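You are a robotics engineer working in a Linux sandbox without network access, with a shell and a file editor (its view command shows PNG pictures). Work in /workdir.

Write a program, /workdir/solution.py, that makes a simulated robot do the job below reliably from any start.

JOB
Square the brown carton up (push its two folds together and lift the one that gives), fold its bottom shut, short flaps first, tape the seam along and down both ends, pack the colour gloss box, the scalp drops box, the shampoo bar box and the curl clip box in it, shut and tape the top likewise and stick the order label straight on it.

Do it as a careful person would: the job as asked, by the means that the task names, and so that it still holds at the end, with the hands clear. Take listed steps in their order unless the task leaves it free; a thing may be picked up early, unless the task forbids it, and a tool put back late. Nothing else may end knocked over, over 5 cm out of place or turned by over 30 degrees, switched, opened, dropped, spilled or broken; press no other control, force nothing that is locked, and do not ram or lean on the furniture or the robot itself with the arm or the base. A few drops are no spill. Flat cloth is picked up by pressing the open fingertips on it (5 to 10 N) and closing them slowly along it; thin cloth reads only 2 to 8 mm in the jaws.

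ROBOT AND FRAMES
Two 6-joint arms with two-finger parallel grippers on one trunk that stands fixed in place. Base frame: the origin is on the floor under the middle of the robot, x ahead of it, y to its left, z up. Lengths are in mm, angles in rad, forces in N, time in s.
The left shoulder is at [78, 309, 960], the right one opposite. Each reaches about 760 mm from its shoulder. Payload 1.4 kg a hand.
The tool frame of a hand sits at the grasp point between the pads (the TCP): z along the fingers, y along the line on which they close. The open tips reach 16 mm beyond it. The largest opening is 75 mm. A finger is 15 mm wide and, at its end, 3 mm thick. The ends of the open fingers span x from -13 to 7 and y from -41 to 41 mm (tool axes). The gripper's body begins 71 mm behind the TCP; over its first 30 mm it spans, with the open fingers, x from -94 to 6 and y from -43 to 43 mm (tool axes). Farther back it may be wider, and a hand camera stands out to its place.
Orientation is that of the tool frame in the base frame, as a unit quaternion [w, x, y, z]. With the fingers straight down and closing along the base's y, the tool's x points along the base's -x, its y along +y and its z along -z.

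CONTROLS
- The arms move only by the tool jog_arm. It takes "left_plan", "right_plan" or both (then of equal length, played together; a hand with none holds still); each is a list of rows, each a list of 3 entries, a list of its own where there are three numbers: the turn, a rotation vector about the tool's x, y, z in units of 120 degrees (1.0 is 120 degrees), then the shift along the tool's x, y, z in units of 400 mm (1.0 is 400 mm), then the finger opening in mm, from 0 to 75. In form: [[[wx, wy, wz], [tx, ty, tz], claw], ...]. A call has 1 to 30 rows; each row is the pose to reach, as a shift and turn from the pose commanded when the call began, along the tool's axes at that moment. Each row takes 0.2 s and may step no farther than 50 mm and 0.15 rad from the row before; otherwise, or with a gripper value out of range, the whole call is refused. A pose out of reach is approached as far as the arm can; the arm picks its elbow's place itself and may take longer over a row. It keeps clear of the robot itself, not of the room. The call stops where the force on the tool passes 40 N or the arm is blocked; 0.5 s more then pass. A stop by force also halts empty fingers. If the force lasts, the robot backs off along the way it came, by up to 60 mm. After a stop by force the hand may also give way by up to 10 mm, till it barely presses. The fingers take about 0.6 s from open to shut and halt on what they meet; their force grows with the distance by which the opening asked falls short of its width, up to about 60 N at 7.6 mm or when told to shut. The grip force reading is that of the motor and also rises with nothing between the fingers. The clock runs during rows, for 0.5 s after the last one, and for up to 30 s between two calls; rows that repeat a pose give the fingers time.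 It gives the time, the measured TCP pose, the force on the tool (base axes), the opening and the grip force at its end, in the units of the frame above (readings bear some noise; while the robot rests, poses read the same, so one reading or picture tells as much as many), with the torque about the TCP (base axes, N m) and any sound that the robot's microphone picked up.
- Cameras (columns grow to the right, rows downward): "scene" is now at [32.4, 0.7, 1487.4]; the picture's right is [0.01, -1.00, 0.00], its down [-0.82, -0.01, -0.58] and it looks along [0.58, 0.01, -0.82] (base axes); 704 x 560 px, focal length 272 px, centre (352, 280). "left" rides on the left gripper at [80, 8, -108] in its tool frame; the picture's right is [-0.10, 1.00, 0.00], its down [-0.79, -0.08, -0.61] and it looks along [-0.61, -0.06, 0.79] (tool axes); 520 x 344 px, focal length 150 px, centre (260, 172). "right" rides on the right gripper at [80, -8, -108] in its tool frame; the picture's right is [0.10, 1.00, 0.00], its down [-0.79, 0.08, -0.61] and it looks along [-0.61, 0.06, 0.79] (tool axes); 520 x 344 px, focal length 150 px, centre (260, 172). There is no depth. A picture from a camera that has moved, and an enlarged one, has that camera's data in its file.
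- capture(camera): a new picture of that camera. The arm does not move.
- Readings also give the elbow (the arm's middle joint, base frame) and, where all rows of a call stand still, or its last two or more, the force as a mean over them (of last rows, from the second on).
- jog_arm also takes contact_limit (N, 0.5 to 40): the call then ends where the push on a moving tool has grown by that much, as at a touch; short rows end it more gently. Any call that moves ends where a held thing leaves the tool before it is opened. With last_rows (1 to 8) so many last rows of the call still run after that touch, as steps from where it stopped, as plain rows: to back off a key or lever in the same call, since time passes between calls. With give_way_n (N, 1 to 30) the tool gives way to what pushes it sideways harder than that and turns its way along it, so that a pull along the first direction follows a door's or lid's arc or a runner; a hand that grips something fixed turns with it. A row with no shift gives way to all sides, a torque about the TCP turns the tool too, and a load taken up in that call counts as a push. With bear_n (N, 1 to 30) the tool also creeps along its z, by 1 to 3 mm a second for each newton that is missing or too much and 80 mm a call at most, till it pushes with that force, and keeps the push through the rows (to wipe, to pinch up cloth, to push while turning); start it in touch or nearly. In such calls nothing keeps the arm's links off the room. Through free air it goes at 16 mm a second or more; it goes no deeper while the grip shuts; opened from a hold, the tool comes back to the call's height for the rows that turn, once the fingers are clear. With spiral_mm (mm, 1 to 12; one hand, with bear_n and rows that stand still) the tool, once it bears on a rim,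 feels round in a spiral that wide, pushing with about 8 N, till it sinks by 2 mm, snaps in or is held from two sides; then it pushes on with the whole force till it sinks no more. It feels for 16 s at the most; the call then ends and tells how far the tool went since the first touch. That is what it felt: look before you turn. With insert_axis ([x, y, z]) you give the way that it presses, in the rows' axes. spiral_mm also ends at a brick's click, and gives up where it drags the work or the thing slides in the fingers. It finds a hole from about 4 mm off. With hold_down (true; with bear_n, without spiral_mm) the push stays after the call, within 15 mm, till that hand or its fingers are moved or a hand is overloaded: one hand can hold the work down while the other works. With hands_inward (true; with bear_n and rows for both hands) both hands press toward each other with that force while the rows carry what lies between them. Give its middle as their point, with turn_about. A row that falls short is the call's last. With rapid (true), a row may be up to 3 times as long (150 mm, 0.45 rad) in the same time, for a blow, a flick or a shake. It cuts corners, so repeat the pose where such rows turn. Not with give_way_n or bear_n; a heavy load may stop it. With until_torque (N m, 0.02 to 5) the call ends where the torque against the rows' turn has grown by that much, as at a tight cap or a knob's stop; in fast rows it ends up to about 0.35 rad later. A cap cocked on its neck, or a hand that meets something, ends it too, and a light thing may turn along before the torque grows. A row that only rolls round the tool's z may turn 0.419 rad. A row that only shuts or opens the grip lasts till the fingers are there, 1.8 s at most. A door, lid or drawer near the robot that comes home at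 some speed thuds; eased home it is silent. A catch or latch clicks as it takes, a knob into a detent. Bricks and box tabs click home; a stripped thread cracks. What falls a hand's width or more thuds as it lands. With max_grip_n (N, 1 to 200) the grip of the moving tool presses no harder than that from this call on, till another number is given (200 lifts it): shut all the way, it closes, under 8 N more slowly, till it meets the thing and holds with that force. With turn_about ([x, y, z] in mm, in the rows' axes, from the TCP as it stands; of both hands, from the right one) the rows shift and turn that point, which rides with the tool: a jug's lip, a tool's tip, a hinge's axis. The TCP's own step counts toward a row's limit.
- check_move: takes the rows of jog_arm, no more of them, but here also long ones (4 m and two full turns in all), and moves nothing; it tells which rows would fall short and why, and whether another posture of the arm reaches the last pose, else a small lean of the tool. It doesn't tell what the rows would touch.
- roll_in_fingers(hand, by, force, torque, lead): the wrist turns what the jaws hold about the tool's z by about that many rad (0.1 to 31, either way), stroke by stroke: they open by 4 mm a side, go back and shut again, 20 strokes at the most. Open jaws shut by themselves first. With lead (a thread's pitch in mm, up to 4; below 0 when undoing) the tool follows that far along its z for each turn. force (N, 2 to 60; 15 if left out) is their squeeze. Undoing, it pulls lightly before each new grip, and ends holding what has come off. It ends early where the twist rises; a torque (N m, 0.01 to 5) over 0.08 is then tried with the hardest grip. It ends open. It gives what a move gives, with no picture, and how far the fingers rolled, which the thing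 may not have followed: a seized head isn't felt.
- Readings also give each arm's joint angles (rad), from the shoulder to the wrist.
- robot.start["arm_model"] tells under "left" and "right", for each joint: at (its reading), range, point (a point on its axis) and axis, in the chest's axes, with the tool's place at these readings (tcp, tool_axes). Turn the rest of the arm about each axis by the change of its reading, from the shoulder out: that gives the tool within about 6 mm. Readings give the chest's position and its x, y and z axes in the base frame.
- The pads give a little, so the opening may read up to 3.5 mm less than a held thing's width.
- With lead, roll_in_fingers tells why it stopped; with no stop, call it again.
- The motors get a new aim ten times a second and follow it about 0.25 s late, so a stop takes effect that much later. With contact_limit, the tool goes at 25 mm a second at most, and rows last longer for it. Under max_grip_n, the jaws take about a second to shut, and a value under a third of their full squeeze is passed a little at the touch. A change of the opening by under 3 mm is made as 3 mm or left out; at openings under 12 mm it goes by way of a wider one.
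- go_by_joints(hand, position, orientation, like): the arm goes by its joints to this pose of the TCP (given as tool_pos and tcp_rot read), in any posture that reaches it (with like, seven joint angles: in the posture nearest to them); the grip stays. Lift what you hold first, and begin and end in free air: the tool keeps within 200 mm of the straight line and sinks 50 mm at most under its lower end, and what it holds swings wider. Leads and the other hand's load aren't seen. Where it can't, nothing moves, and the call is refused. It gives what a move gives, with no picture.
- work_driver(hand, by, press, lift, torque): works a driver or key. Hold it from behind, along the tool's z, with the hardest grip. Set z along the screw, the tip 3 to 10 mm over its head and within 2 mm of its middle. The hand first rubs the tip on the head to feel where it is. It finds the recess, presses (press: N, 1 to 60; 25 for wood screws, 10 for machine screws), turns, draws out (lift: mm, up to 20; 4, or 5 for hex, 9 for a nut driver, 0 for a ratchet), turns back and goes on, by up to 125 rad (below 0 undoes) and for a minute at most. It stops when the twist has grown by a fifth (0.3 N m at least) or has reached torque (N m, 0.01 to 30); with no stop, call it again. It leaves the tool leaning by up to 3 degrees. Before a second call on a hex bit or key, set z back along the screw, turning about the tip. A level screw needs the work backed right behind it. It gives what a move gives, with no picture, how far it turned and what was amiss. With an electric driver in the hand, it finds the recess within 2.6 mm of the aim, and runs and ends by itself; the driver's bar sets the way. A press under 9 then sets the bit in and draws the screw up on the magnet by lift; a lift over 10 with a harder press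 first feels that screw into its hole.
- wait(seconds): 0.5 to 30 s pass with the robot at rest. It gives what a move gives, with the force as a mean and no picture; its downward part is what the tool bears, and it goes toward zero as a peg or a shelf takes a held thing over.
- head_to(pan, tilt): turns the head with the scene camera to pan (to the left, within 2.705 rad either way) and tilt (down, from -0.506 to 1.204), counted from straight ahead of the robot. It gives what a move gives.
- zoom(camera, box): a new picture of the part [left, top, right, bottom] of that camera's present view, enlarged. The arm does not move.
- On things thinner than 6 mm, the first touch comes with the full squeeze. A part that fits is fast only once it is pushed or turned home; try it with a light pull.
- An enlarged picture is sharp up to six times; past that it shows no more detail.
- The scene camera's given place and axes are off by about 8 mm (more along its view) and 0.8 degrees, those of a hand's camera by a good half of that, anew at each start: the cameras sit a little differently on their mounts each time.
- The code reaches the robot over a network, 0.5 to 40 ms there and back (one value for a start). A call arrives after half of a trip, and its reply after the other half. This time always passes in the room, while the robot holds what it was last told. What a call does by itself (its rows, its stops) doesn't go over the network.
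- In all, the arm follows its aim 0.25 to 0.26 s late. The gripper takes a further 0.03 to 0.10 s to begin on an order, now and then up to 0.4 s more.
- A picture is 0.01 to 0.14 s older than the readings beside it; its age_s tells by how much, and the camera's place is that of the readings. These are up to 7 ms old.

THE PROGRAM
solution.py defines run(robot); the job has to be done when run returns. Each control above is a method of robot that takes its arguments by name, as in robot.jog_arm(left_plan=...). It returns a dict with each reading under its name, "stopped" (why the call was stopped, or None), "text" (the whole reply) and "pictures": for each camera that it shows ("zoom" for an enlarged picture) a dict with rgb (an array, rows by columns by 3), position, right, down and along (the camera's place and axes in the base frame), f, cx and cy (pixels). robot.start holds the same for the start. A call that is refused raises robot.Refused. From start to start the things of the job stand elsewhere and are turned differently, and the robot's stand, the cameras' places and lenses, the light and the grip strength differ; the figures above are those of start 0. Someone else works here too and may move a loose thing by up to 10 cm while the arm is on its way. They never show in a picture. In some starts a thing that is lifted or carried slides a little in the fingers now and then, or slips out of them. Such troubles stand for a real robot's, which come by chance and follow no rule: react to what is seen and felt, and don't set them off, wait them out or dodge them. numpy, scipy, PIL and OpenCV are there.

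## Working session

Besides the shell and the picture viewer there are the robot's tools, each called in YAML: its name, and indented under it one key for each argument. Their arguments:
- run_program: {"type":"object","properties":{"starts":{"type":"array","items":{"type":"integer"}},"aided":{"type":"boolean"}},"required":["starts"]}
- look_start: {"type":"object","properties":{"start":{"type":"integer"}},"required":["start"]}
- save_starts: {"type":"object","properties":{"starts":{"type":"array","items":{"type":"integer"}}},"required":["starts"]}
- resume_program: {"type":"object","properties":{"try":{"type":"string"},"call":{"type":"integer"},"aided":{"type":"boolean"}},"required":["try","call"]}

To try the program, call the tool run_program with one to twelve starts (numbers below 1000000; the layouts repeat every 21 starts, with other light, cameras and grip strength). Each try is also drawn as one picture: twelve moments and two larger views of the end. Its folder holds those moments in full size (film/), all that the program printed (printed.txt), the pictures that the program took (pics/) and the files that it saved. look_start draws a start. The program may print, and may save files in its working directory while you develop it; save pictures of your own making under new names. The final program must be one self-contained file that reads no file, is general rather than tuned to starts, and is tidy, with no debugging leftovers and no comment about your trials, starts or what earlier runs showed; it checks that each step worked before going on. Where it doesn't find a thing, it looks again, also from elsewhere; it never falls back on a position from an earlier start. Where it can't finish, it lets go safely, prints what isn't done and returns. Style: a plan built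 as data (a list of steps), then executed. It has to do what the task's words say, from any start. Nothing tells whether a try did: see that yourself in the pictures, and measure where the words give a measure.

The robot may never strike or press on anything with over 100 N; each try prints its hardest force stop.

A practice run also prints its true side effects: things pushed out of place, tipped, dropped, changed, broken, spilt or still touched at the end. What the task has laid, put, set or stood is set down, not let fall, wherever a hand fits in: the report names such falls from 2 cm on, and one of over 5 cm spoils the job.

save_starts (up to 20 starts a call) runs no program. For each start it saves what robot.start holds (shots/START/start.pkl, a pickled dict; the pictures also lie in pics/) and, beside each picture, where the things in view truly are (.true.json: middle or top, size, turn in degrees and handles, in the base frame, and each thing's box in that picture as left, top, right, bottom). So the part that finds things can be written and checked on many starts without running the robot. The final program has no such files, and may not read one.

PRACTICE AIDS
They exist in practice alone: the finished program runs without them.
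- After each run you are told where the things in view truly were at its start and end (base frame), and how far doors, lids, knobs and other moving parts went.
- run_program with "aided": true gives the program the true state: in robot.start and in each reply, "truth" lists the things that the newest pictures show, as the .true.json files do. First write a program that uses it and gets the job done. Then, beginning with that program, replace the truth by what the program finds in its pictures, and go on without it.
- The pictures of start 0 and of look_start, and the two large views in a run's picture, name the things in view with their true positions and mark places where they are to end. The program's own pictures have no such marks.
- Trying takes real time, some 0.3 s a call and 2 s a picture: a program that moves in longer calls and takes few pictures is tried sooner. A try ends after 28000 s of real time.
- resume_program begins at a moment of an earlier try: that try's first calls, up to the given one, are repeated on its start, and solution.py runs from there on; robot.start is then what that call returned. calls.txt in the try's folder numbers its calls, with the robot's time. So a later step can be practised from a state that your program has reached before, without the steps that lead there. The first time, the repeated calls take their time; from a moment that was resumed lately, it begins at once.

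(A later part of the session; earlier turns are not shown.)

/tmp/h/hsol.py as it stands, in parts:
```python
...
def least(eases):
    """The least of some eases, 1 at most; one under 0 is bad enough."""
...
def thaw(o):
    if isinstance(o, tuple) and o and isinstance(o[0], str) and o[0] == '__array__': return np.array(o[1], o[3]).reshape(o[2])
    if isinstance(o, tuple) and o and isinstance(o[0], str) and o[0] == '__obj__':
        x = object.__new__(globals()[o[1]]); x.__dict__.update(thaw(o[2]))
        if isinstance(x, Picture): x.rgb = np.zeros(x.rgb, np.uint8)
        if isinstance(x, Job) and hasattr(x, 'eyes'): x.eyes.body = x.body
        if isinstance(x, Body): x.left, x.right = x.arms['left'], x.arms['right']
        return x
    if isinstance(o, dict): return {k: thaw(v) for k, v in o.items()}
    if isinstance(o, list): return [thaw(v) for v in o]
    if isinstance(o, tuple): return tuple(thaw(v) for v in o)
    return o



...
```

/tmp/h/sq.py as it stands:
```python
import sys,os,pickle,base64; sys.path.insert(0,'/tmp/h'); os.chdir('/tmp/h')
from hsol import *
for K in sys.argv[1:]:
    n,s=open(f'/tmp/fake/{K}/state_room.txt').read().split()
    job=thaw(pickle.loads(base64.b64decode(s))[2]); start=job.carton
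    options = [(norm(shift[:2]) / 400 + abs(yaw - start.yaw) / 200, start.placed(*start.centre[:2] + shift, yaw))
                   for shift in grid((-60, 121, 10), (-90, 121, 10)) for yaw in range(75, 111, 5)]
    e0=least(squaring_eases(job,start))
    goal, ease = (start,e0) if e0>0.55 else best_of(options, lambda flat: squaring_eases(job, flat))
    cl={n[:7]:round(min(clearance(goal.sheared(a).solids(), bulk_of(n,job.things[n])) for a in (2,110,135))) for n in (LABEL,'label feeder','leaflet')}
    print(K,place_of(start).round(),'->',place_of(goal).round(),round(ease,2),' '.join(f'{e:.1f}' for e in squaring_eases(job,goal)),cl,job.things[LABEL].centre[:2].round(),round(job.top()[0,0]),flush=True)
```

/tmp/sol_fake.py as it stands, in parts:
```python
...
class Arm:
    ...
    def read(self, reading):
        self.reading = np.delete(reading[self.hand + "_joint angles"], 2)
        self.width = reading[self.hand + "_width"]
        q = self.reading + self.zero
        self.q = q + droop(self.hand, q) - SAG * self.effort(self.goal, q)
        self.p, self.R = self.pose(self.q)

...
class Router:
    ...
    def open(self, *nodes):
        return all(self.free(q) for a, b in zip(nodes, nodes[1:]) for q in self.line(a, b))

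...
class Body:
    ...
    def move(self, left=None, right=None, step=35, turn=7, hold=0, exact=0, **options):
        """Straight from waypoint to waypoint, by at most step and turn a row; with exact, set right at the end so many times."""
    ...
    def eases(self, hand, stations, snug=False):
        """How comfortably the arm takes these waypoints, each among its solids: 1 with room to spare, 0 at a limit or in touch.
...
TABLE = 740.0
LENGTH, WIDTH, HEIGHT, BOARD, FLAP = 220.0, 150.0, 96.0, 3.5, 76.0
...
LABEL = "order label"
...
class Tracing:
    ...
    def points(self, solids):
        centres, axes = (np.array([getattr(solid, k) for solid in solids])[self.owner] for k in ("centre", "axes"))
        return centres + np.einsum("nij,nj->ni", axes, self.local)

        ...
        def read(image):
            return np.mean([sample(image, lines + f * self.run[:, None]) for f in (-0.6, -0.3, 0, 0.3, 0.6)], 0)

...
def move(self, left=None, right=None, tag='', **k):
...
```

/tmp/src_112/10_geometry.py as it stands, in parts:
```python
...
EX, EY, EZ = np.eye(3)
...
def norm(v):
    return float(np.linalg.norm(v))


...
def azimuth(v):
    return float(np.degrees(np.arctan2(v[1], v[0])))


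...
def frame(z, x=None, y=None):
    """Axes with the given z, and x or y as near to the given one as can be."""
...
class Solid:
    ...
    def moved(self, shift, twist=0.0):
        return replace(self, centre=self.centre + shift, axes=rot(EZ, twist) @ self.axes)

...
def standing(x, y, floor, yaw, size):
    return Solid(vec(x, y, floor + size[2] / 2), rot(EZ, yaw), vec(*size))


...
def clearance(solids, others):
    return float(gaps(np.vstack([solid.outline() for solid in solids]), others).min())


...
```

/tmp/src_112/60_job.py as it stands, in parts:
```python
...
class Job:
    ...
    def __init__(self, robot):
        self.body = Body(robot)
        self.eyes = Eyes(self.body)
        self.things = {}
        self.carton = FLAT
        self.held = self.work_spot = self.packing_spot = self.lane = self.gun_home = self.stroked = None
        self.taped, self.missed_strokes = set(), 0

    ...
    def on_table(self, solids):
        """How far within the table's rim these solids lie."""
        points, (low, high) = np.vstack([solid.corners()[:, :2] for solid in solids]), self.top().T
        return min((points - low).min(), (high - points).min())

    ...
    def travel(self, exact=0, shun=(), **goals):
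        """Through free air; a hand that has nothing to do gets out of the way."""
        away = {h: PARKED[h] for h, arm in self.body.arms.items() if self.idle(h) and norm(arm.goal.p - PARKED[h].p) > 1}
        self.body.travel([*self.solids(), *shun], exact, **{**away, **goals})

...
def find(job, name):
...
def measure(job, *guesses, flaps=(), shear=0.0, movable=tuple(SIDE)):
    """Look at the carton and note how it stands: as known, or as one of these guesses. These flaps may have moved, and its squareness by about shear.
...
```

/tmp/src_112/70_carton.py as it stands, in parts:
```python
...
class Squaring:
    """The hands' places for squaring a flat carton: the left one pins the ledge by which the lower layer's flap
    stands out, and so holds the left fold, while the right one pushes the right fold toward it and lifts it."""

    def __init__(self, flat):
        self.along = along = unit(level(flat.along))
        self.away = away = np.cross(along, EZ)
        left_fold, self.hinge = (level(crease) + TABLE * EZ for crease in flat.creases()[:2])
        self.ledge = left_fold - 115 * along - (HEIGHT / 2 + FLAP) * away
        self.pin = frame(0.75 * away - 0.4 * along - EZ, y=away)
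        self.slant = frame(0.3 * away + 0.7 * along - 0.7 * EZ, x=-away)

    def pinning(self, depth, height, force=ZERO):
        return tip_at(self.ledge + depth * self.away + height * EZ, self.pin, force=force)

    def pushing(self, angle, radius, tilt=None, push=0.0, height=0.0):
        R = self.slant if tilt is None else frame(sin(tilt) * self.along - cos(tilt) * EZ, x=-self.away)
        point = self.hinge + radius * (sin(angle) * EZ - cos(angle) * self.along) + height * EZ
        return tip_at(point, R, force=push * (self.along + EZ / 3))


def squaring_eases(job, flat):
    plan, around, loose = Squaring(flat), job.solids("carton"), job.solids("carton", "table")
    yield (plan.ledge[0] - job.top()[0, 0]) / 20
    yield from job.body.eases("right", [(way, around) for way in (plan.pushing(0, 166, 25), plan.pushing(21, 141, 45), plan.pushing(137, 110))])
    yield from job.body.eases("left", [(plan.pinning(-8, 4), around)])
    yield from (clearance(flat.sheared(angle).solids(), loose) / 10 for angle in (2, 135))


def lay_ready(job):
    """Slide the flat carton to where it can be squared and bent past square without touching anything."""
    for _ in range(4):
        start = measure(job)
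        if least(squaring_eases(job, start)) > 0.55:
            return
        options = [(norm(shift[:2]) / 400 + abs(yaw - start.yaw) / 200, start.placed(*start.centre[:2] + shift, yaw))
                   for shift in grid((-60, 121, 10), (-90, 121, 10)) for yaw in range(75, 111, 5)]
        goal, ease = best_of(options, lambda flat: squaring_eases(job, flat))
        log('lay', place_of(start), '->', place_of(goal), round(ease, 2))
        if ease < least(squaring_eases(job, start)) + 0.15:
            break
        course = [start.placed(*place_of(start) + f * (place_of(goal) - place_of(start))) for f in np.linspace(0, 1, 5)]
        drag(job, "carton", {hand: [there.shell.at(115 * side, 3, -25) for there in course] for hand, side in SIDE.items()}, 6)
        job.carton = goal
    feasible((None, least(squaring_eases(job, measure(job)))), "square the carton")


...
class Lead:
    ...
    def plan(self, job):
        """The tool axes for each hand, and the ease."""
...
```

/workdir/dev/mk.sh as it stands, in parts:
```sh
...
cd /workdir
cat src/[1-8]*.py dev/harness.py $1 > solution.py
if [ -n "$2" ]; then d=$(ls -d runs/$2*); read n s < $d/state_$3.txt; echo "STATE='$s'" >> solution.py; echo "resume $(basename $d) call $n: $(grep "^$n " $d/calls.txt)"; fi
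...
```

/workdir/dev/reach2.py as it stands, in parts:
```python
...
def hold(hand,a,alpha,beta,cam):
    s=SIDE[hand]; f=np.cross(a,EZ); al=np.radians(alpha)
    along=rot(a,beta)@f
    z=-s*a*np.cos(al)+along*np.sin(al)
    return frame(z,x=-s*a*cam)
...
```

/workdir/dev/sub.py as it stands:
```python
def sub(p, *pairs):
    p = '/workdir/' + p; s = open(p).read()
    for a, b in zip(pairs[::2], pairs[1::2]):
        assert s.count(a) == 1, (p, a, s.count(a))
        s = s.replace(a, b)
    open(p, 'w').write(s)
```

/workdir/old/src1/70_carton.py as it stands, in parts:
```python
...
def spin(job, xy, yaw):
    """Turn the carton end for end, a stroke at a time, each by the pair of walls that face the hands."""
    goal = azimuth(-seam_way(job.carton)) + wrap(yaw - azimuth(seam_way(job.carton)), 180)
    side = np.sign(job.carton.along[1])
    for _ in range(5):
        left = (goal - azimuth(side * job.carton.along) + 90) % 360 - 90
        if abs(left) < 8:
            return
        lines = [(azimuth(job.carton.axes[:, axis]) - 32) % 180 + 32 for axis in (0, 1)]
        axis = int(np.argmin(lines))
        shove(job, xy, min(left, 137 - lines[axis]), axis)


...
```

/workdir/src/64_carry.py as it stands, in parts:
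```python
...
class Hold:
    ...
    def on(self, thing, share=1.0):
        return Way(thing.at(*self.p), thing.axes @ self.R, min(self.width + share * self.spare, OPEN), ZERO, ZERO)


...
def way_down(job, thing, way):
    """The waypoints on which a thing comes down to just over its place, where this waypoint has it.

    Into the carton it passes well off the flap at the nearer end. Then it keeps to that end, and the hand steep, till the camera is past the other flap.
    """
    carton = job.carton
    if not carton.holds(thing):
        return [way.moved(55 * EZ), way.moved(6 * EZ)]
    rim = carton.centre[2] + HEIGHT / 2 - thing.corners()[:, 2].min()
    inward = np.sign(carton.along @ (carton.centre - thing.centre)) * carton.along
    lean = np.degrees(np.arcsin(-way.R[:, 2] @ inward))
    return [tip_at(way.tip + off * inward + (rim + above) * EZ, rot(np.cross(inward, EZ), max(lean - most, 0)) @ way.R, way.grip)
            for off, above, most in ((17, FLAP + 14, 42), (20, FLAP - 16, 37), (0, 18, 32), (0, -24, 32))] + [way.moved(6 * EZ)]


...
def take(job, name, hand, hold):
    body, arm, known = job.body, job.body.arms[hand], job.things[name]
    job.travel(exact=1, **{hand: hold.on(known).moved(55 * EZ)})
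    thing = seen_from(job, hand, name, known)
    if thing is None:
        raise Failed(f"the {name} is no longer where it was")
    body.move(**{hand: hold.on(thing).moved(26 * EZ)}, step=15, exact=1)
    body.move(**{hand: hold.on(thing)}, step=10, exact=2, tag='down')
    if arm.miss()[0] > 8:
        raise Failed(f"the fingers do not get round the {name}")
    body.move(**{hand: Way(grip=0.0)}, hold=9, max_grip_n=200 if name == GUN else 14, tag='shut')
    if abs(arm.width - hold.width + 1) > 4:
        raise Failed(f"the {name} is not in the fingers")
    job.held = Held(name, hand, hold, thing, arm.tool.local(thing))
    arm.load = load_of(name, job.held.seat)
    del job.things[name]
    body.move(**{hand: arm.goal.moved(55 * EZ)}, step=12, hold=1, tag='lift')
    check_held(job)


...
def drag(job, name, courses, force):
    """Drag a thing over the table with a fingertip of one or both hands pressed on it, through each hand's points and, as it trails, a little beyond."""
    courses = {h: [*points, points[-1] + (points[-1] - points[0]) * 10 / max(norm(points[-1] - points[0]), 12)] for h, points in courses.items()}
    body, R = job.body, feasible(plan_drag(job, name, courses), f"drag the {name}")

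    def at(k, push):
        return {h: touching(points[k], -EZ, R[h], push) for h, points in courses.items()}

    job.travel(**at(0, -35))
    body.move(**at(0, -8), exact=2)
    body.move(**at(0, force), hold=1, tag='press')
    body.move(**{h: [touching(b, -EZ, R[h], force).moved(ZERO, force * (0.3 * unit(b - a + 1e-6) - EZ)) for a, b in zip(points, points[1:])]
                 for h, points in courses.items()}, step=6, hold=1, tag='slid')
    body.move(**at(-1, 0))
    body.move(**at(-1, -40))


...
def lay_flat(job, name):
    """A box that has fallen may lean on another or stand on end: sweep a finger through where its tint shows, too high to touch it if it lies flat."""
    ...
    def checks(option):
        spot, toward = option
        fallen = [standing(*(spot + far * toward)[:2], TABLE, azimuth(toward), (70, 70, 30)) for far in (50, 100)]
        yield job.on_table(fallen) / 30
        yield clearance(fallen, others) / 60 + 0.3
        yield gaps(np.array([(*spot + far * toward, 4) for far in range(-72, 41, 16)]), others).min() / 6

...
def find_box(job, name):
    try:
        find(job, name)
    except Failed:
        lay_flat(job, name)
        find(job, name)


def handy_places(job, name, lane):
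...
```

```bash
cd /workdir; cat > /tmp/e4.py <<'E'
exec(open('/workdir/dev/sub.py').read())
sub('src/64_carry.py',
'(0, 18, 32), (0, -24, 32)','(0, 18, 35), (0, -24, 33)',
'max(norm(points[-1] - points[0]), 12)','max(norm(points[-1] - points[0]), 26)',
'''    job.travel(exact=1, **{hand: hold.on(known).moved(55 * EZ)})
''','''    job.travel(exact=1, **{hand: hold.on(known).moved(55 * EZ)})
    job.fumbles[name] += 1
''',
'''    del job.things[name]
    body.move(**{hand: arm.goal''','''    del job.things[name], job.fumbles[name]
    body.move(**{hand: arm.goal''',
'''        fallen = [standing(*(spot + far * toward)[:2], TABLE, azimuth(toward), (70, 70, 30)) for far in (50, 100)]
        yield job.on_table(fallen) / 30
''','''        here, *fallen = (standing(*(spot + far * toward)[:2], TABLE, azimuth(toward), (70, 60, 30)) for far in (0, 50, 100))
        yield (job.on_table(fallen) - min(job.on_table([here]), 30)) / 20 + 0.7
''',
'''    try:
        find(job, name)
    except Failed:
        lay_flat(job, name)
        find(job, name)
''','''    """Find a box; one that does not look as it should, or that a hand has twice failed to take, is laid flat first."""
    with suppress(Failed):
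        find(job, name)
        if job.fumbles[name] < 2:
            return
    with suppress(Failed):
        lay_flat(job, name)
    find(job, name)
''')
sub('src/60_job.py','self.taped, self.missed_strokes = set(), 0','self.taped, self.missed_strokes, self.fumbles = set(), 0, Counter()')
sub('src/70_carton.py',
'''    stands out, and so holds the left fold, while the right one pushes the right fold toward it and lifts it."""
''','''    stands out, and so holds the left fold, while the right one pushes the right fold toward it and lifts it.

    At the label's height the carton sweeps a wide strip, and it creeps away from the pinning hand.
    """
''',
'''        self.pin = frame(''','''        self.swept = standing(*(left_fold - 135 * along + 11 * away)[:2], TABLE, flat.yaw, (2 * LENGTH, HEIGHT + 2 * FLAP, WIDTH))
        self.pin = frame(''',
'''    yield from job.body.eases("right", [(way, around) for way in (plan.pushing(0, 166, 25)''','''    yield clearance([job.things[LABEL]], [plan.swept]) / 10
    yield from job.body.eases("right", [(way, around) for way in (plan.pushing(0, 166, 25)''',
'''    for _ in range(4):
        start = measure(job)
''','''    for _ in range(5):
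        start = measure(job)
''')
E
python3 /tmp/e4.py; sed -n 1,32p src/10_geometry.py
```

```text
"""Makes up a flat carton, packs four boxes in it, tapes it shut and labels it.

Lengths are in mm, forces in N, and angles in degrees except those of the joints.
"""
from contextlib import suppress
from dataclasses import dataclass, field, replace
from functools import cached_property, lru_cache
from itertools import combinations, product

import cv2
import numpy as np
from scipy import ndimage, sparse
from scipy.spatial.transform import Rotation

# ---------------------------------------------------------------- geometry

EX, EY, EZ = np.eye(3)
ZERO = np.zeros(3)


class Failed(Exception):
    """A step did not come out as it should."""


class Crowded(Failed):
    """An arm has no room for its move."""


def vec(*values):
    return np.array(values, float)

Traceback (most recent call last):
  File "/tmp/e4.py", line 32, in <module>
    sub('src/70_carton.py',
    ~~~^^^^^^^^^^^^^^^^^^^^
  File "<string>", line 4, in sub
AssertionError: ('/workdir/src/70_carton.py', '    for _ in range(4):\n        start = measure(job)\n', 2)
```

```bash
cd /workdir; python3 - <<'E'
s=open('/tmp/e4.py').read()
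s="exec(open('/workdir/dev/sub.py').read())\n"+s[s.index("sub('src/70_carton.py'"):]
s=s.replace("'''    for _ in range(4):\n        start = measure(job)\n","'''    for _ in range(4):\n        start = measure(job)\n        if least(").replace("'''    for _ in range(5):\n        start = measure(job)\n","'''    for _ in range(5):\n        start = measure(job)\n        if least(")
exec(s)
sub('src/10_geometry.py','from contextlib import','from collections import Counter\nfrom contextlib import')
sub('dev/harness.py',"        if isinstance(x, Body):","        if isinstance(x, Job): x.fumbles = Counter(getattr(x, 'fumbles', {}))\n        if isinstance(x, Body):")
E
cat src/[1-8]*.py dev/harness.py dev/x21.py > /tmp/h/hsol.py; export OMP_NUM_THREADS=1; (python3 /tmp/h/sq.py 0 1 2 3 4 5 6 7 8 9 10 > /tmp/a1 &  python3 /tmp/h/sq.py 11 12 13 14 15 16 17 18 19 20 > /tmp/a2; wait); cat /tmp/a1 /tmp/a2 | sed "s/'order l': //; s/'label f': //; s/'leaflet': //"
```

```text
0 [ 491. -277.   95.] -> [ 521. -227.   75.] 1.0 1.2 3.1 1.8 1.1 3.3 1.2 1.7 4.3 3.8 2.2 4.3 2.2 {33, 22, 93} [735.  89.] 395
1 [ 405. -142.  114.] -> [ 425. -112.   75.] 0.51 3.2 0.9 3.4 2.5 2.6 1.1 1.7 4.3 2.2 0.6 1.4 0.5 {20, 5, 135} [637. 177.] 258
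2 [ 411. -159.   72.] -> [ 421. -179.   75.] 0.42 3.8 1.3 3.1 2.3 2.5 0.4 1.2 4.3 3.2 0.4 3.7 1.4 {24, 14, 122} [608. 120.] 243
3 [ 469. -257.   77.] -> [ 469. -257.   77.] 0.96 1.1 11.6 2.0 1.0 2.7 1.4 1.9 4.3 3.8 2.0 2.9 8.0 {98, 80, 147} [668. 136.] 342
4 [ 401. -243.   95.] -> [ 451. -203.   85.] 0.72 4.7 2.7 2.2 1.2 2.8 1.0 1.8 4.3 3.8 0.7 1.4 1.4 {26, 22, 14} [578. 135.] 239
5 [ 530. -271.   90.] -> [ 480. -271.   75.] 1.0 1.9 2.1 2.0 1.0 2.9 1.4 1.8 4.3 3.6 2.1 4.7 1.6 {30, 16, 110} [678.  30.] 340
6 [ 478. -317.   85.] -> [ 468. -267.   75.] 1.0 1.3 7.8 2.0 1.0 2.9 2.5 2.7 4.3 3.8 2.2 7.9 5.0 {68, 50, 181} [701.  75.] 341
7 [ 389. -150.  108.] -> [ 429. -160.   75.] 0.49 3.8 1.8 3.0 2.4 2.7 0.6 1.5 4.3 3.1 0.7 5.2 0.5 {20, 5, 52} [622. 127.] 251
8 [ 492. -145.   87.] -> [ 492. -155.   80.] 1.0 1.6 1.0 2.2 1.6 3.3 2.5 3.3 4.3 3.5 2.2 7.6 1.2 {15, 12, 93} [709. 130.] 351
9 [ 527. -219.   90.] -> [ 487. -219.   75.] 1.0 2.2 1.8 2.3 1.6 2.9 1.0 1.5 4.3 3.9 2.1 4.6 1.4 {25, 14, 97} [676.  80.] 341
10 [ 442. -366.   80.] -> [ 432. -326.   75.] 0.83 1.9 1.8 2.1 0.9 2.6 1.4 2.0 4.3 3.1 0.8 6.3 2.0 {20, 22, 147} [599. -16.] 291
11 [ 430. -270.   90.] -> [ 420. -300.   75.] 0.36 4.0 4.0 1.9 0.8 2.6 0.4 1.2 4.3 3.6 0.4 1.1 2.5 {36, 25, 74} [580.  31.] 238
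12 [ 438. -219.   90.] -> [ 418. -219.   75.] 0.34 3.5 1.4 2.9 2.0 2.4 0.4 1.2 4.3 3.9 0.3 4.6 1.6 {18, 16, 84} [586.  82.] 245
13 [ 405. -309.   98.] -> [ 435. -259.   75.] 0.95 4.4 1.0 2.6 1.6 2.7 1.1 1.8 4.3 4.0 0.9 7.9 1.0 {17, 10, 100} [591.  40.] 245
14 [ 524. -225.   96.] -> [ 524. -225.   75.] 1.0 4.0 6.8 2.2 1.5 3.1 1.1 1.7 4.3 3.7 2.1 1.9 1.9 {55, 42, 19} [706. 126.] 343
15 [ 464. -253.   65.] -> [ 464. -253.   65.] 1.0 4.0 2.3 2.8 2.1 3.0 1.4 2.3 4.3 3.8 2.1 3.8 2.4 {24, 31, 78} [656.  56.] 300
16 [ 450. -264.  117.] -> [ 450. -264.   75.] 1.0 3.0 2.9 2.4 1.4 2.9 1.3 1.8 4.3 3.9 1.5 5.5 1.8 {31, 18, 86} [664.  37.] 289
17 [ 420. -146.   89.] -> [ 420. -146.   75.] 0.31 3.7 4.7 3.4 2.4 2.5 0.3 1.1 4.3 2.6 0.4 0.9 2.9 {40, 29, 70} [617. 175.] 244
18 [ 459. -228.   92.] -> [ 469. -218.   75.] 0.75 1.0 1.7 2.5 1.7 3.1 0.7 1.7 4.3 4.0 2.2 1.1 1.0 {20, 10, 170} [703.  63.] 347
19 [ 420. -306.   74.] -> [ 440. -296.   75.] 1.0 4.7 6.7 2.2 1.1 2.7 1.4 1.9 4.3 3.6 1.1 4.9 4.7 {54, 47, 49} [610.  69.] 244
20 [ 487. -176.   93.] -> [ 487. -116.   90.] 0.89 0.9 1.0 1.8 1.0 2.8 0.9 1.8 4.3 3.3 1.7 5.2 2.6 {26, 48, 151} [693. 104.] 345
```

```bash
cd /workdir; sed -i 's/grid((-60, 121, 10), (-90, 121, 10)) for yaw in range(75, 111, 5)/grid((-60, 121, 5), (-90, 121, 15)) for yaw in range(70, 111, 5)/' /tmp/h/sq.py; export OMP_NUM_THREADS=1; time (python3 /tmp/h/sq.py 1 2 7 4 > /tmp/a1 &  python3 /tmp/h/sq.py 11 12 17 > /tmp/a2; wait); cat /tmp/a1 /tmp/a2 | sed "s/'order l': //; s/'label f': //; s/'leaflet': //"; for d in runs/1[01]?_start* runs/09?_start*; do [ -f $d/out.txt ] || continue; k=${d##*start}; l=$((k%21)); case $l in 2|7|11|12|17) x=$(grep -E "^lay \[|^MISS|MISHAP square|== square done" $d/out.txt | awk '{if ($1=="lay") print $NF; else print $1}' | tr '\n' ' ');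 [ -n "$x" ] && echo $l $(basename $d) $x;; esac; done | sort -n
```

```text
1 [ 405. -142.  114.] -> [ 425. -112.   70.] 1.0 3.7 1.5 2.9 2.5 2.5 1.3 2.2 4.3 2.0 1.0 1.4 1.9 {29, 19, 120} [637. 177.] 258
2 [ 411. -159.   72.] -> [ 426. -174.   70.] 0.96 4.5 1.1 3.4 2.5 2.5 1.0 1.5 4.3 3.0 1.1 3.6 1.7 {17, 21, 103} [608. 120.] 243
7 [ 389. -150.  108.] -> [ 424. -165.   70.] 1.0 4.0 3.4 3.3 2.5 2.5 1.1 1.8 4.3 3.0 1.0 4.0 1.7 {30, 17, 40} [622. 127.] 251
4 [ 401. -243.   95.] -> [ 456. -198.   85.] 0.9 5.0 2.2 2.2 1.2 2.8 1.1 1.8 4.3 3.9 0.9 0.9 0.9 {22, 20, 9} [578. 135.] 239
11 [ 430. -270.   90.] -> [ 420. -285.   70.] 0.87 4.4 2.7 2.4 1.4 2.7 0.9 1.5 4.3 3.9 0.9 2.3 2.0 {32, 20, 61} [580.  31.] 238
12 [ 438. -219.   90.] -> [ 423. -234.   70.] 0.97 4.3 2.8 3.0 2.2 2.3 1.0 1.6 4.3 3.9 1.0 2.8 2.0 {32, 20, 65} [586.  82.] 245
17 [ 420. -146.   89.] -> [ 420. -131.   70.] 0.86 4.2 3.7 3.1 2.4 2.5 0.9 1.4 4.3 2.3 0.9 2.1 2.6 {34, 26, 57} [617. 175.] 244
2 090_start44 0.65 ==
2 100_start65 0.42 ==
2 108_start86 0.74 0.5 ==
2 112_start107 0.69 ==
2 114_start107 0.73 MISS 0.62 0.58 0.73 0.68 ==
7 096_start49 0.95 ==
7 103_start70 0.49 0.46 ==
7 108_start91 0.49 0.49 MISS MISS 0.49 MISS 0.49 0.49 MISS 0.49 MISS 0.49 MISS MISHAP 0.49 ==
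7 109_start91 0.49 0.49 0.47 0.49 0.49 0.49
7 112_start112 0.49 ==
11 096_start53 0.63 0.64 0.7 ==
11 103_start74 0.31 0.32 ==
11 114_start116 0.35 0.29 0.35 0.31 MISHAP 0.34 0.28 0.33 0.28 MISHAP 0.34 0.28 0.3 0.29 ==
12 090_start33 0.67 MISHAP -1.22 MISHAP -1.79 MISHAP -1.73 MISHAP
12 096_start54 0.77 MISS MISS ==
12 103_start75 0.34 0.44 ==
12 109_start54 0.52 0.56 0.48 0.49 0.47
12 114_start117 0.52 MISS ==
17 090_start38 0.91 ==
17 100_start59 0.67 0.66 ==
17 108_start80 0.61 0.62 0.69 0.58 ==
17 111_start101 0.65 0.63 ==
17 112_start101 0.63 0.64 ==
17 114_start101 0.65 0.63 ==
real	0m48.385s
user	1m20.437s
sys	0m0.140s
```

```bash
cd /workdir && grep -n "def lay_ready" -A70 src/70_carton.py
```

```text
43:def lay_ready(job):
44-    """Slide the flat carton to where it can be squared and bent past square without touching anything."""
45-    for _ in range(5):
46-        start = measure(job)
47-        if least(squaring_eases(job, start)) > 0.55:
48-            return
49-        options = [(norm(shift[:2]) / 400 + abs(yaw - start.yaw) / 200, start.placed(*start.centre[:2] + shift, yaw))
50-                   for shift in grid((-60, 121, 10), (-90, 121, 10)) for yaw in range(75, 111, 5)]
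51-        goal, ease = best_of(options, lambda flat: squaring_eases(job, flat))
52-        log('lay', place_of(start), '->', place_of(goal), round(ease, 2))
53-        if ease < least(squaring_eases(job, start)) + 0.15:
54-            break
55-        course = [start.placed(*place_of(start) + f * (place_of(goal) - place_of(start))) for f in np.linspace(0, 1, 5)]
56-        drag(job, "carton", {hand: [there.shell.at(115 * side, 3, -25) for there in course] for hand, side in SIDE.items()}, 6)
57-        job.carton = goal
58-    feasible((None, least(squaring_eases(job, measure(job)))), "square the carton")
59-
60-
61-def pin_ledge(job, plan, height):
62-    """Feel for the table, go at this height above it up to the upper layer's edge and press down; gives how high the fingertip then rests."""
63-    body = job.body
64-    for _ in range(3):
65-        body.move(plan.pinning(-8, 15), step=8, exact=2)
66-        body.move(plan.pinning(-8, 0, -2 * EZ), step=2, hold=2, tag='table')
67-        if norm(level(body.left.p - body.left.goal.p)) < 7:
68-            break
69-    table = body.left.tip[2] - TABLE
70-    for depth in (-8, -3, 1, 5, 8):
71-        body.move(plan.pinning(depth, table + height), exact=3)
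72-    body.move(plan.pinning(8, table + 3, 2 * plan.away - 12 * EZ), hold=2, tag='press')
73-    return body.left.tip[2] - TABLE - table
74-
75-
76-def opens(job, flat):
77-    """Whether the carton that was so flat has begun to open; it may instead have stayed as it was, or been tilted as a whole."""
78-    picture = clear_picture(job, flat.solids(), 600, ())
79-    shapes = [(flat.sheared(angle), rot(flat.along, -tilt)) for angle, tilt in ((22, 0), (20, 3), (2, 0), (2, 20))]
80-    fits = [fit_carton(job, shape.put(shape.centre, R @ shape.axes), picture, (), 6) for shape, R in shapes]
81-    log('  opens', [(round(carton.angle), round(score, 2)) for carton, score in fits]); see(job, snap=False)
82-    return max(fits, key=lambda pair: pair[1])[0].angle > 12
83-
84-
85-def lift_fold(job, plan, first):
86-    """Push the right fold toward the pinned one and lift it, from this point of its arc on; whether it gives."""
87-    body = job.body
88-    if first == 0:
89-        body.move(right=plan.pushing(0, 166, 25, height=15), step=8, exact=1)
90-        body.move(right=plan.pushing(0, 166, 25, height=-6), step=3, hold=2)
91-    body.move(right=plan.pushing(*ARC[first]), step=4, hold=2, tag='touch')
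92-    if first == 0 and (body.right.goal.p - body.right.p) @ plan.along < 3:
93-        return False
94-    if first < 3:
95-        body.move(right=[plan.pushing(*point) for point in ARC[first + 1:4]], step=3, turn=2, hold=1, tag='lift')
96-        if not opens(job, job.carton):
97-            body.move(right=[plan.pushing(*point) for point in ARC[2:0:-1]], step=6)
98-            return False
99-    body.move(right=[plan.pushing(*point) for point in ARC[max(first, 4):]], step=8, turn=3)
100-    return True
101-
102-
103-def square_up(job):
104-    """Open the carton and bend it past square, so that its creases spring back to square. The ledge is narrow, and may take some tries."""
105-    body, height = job.body, 6.0
106-    for _ in range(6):
107-        if measure(job, *(job.carton.sheared(angle) for angle in (2, 20, 40, 60, 80, 95)), shear=8).angle < 12:
108-            lay_ready(job)
109-        start = job.carton
110-        if start.angle > 80:
111-            return
112-        plan = Squaring(start)
113-        first = max((k for k, point in enumerate(ARC) if point[0] < start.angle - 12), default=0)
```

look_start:
  start: 120

```text
t: 0.0
left_tool_pos: [343.9, 499.9, 955.0]
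left_tcp_rot: [0.004, -0.007, 1.0, 0.013]
left_force: [-1.4, -1.3, -0.6]
left_torque: [0.03, -0.01, 0.0]
left_width: 75.0
left_grasp_force: 0.2
left_joint angles: [-0.541, 0.419, 0.0, 1.414, 1.288, 1.59, -0.527]
left_elbow: [169.0, 366.1, 1201.0]
right_tool_pos: [305.3, -136.5, 954.2]
right_tcp_rot: [0.004, -0.005, 1.0, 0.012]
right_force: [0.1, -1.5, -0.2]
right_torque: [0.0, -0.02, -0.02]
right_width: 75.0
right_grasp_force: 0.0
right_joint angles: [0.508, 0.216, 0.0, 1.686, 1.22, 1.553, 0.497]
right_elbow: [127.0, -262.9, 1218.1]
chest position: [0.1, -0.1, 959.9]
chest axes: [[1.0, -0.0002, 0.0], [0.0002, 1.0, 0.0], [0.0, 0.0, 1.0]]
head pan, tilt: [-0.056, 0.927]
pictures: runs/115_start120/pics/000_scene.png, runs/115_start120/pics/000_right.png, runs/115_start120/pics/000_left.png
```

```bash
cd /workdir && cat dev/all.sh && sed -n 1,42p src/70_carton.py && grep -n "def best_of" -A28 src/*.py | head -60 && grep -n "^def grid" -A6 src/*.py
```

```text
#!/bin/bash
# all.sh last from K... : dry runs, two at a time
cp /workdir/solution.py /tmp/sol_fake.py; export OMP_NUM_THREADS=1; last=$1; from=$2; shift 2; [ $from = - ] && from=
printf '%s\n' "$@" | xargs -P2 -I{} sh -c "echo {} \$(python3 /workdir/dev/fake.py {} $last $from 2>&1 | tail -1) \$(grep -c '^carry' /tmp/fake/{}/out.txt) carries \$(grep -c '!!\|no route' /tmp/fake/{}/out.txt) warn \$(grep '^==' /tmp/fake/{}/out.txt | tail -1) \$(grep 'Failed:\|Error' /tmp/fake/{}/out.txt | tail -1)"
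# ---------------------------------------------------------------- squaring and turning the carton

WORK_YAW = 105.0
# The right fingertip's way: its angle and radius about the lower layer's right crease, the hand's tilt, its push and its height.
ARC = [(0, 142, 25, 2, -6), (6, 141, 25, 3), (13, 141, 32, 3), (21, 141, 45, 3),
       (30, 135, None, 3), (42, 125, None, 3), (60, 120, None, 1), (80, 120, None, 1), (100, 120, None, 1)]


class Squaring:
    """The hands' places for squaring a flat carton: the left one pins the ledge by which the lower layer's flap
    stands out, and so holds the left fold, while the right one pushes the right fold toward it and lifts it.

    At the label's height the carton sweeps a wide strip, and it creeps away from the pinning hand.
    """

    def __init__(self, flat):
        self.along = along = unit(level(flat.along))
        self.away = away = np.cross(along, EZ)
        left_fold, self.hinge = (level(crease) + TABLE * EZ for crease in flat.creases()[:2])
        self.ledge = left_fold - 115 * along - (HEIGHT / 2 + FLAP) * away
        self.swept = standing(*(left_fold - 135 * along + 11 * away)[:2], TABLE, flat.yaw, (2 * LENGTH, HEIGHT + 2 * FLAP, WIDTH))
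        self.pin = frame(0.75 * away - 0.4 * along - EZ, y=away)
        self.slant = frame(0.3 * away + 0.7 * along - 0.7 * EZ, x=-away)

    def pinning(self, depth, height, force=ZERO):
        return tip_at(self.ledge + depth * self.away + height * EZ, self.pin, force=force)

    def pushing(self, angle, radius, tilt=None, push=0.0, height=0.0):
        R = self.slant if tilt is None else frame(sin(tilt) * self.along - cos(tilt) * EZ, x=-self.away)
        point = self.hinge + radius * (sin(angle) * EZ - cos(angle) * self.along) + height * EZ
        return tip_at(point, R, force=push * (self.along + EZ / 3))


def squaring_eases(job, flat):
    plan, around, loose = Squaring(flat), job.solids("carton"), job.solids("carton", "table")
    yield (plan.ledge[0] - job.top()[0, 0]) / 20
    yield clearance([job.things[LABEL]], [plan.swept]) / 10
    yield from job.body.eases("right", [(way, around) for way in (plan.pushing(0, 166, 25), plan.pushing(21, 141, 45), plan.pushing(137, 110))])
    yield from job.body.eases("left", [(plan.pinning(-8, 4), around)])
    yield from (clearance(flat.sheared(angle).solids(), loose) / 10 for angle in (2, 135))


src/10_geometry.py:177:def best_of(options, checks, enough=np.inf):
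src/10_geometry.py-178-    """The best of some (cost, option) pairs, and its ease: the least that its checks give, 1 at most.
src/10_geometry.py-179-
src/10_geometry.py-180-    An option is worth its ease less its cost, and much less if it can barely be done.
src/10_geometry.py-181-    The checks are drawn one by one, and no more of them once the option cannot win; the first option that is easy enough ends the search.
src/10_geometry.py-182-    """
src/10_geometry.py-183-    best, easy, worth = None, -np.inf, -np.inf
src/10_geometry.py-184-    for cost, option in sorted(options, key=lambda pair: pair[0]):
src/10_geometry.py-185-        if 1 - cost <= worth or easy >= enough:
src/10_geometry.py-186-            break
src/10_geometry.py-187-        ease = 1.0
src/10_geometry.py-188-        for value in checks(option):
src/10_geometry.py-189-            ease = min(ease, value - (value < BARELY))
src/10_geometry.py-190-            if ease - cost <= worth:
src/10_geometry.py-191-                break
src/10_geometry.py-192-        else:
src/10_geometry.py-193-            best, easy, worth = option, ease, ease - cost
src/10_geometry.py-194-    return best, easy
src/10_geometry.py-195-
src/10_geometry.py-196-
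src/10_geometry.py:34:def grid(*ranges):
src/10_geometry.py-35-    return [vec(*values) for values in product(*(np.arange(*limits) for limits in ranges))]
src/10_geometry.py-36-
src/10_geometry.py-37-
src/10_geometry.py-38-def norm(v):
src/10_geometry.py-39-    return float(np.linalg.norm(v))
src/10_geometry.py-40-
```

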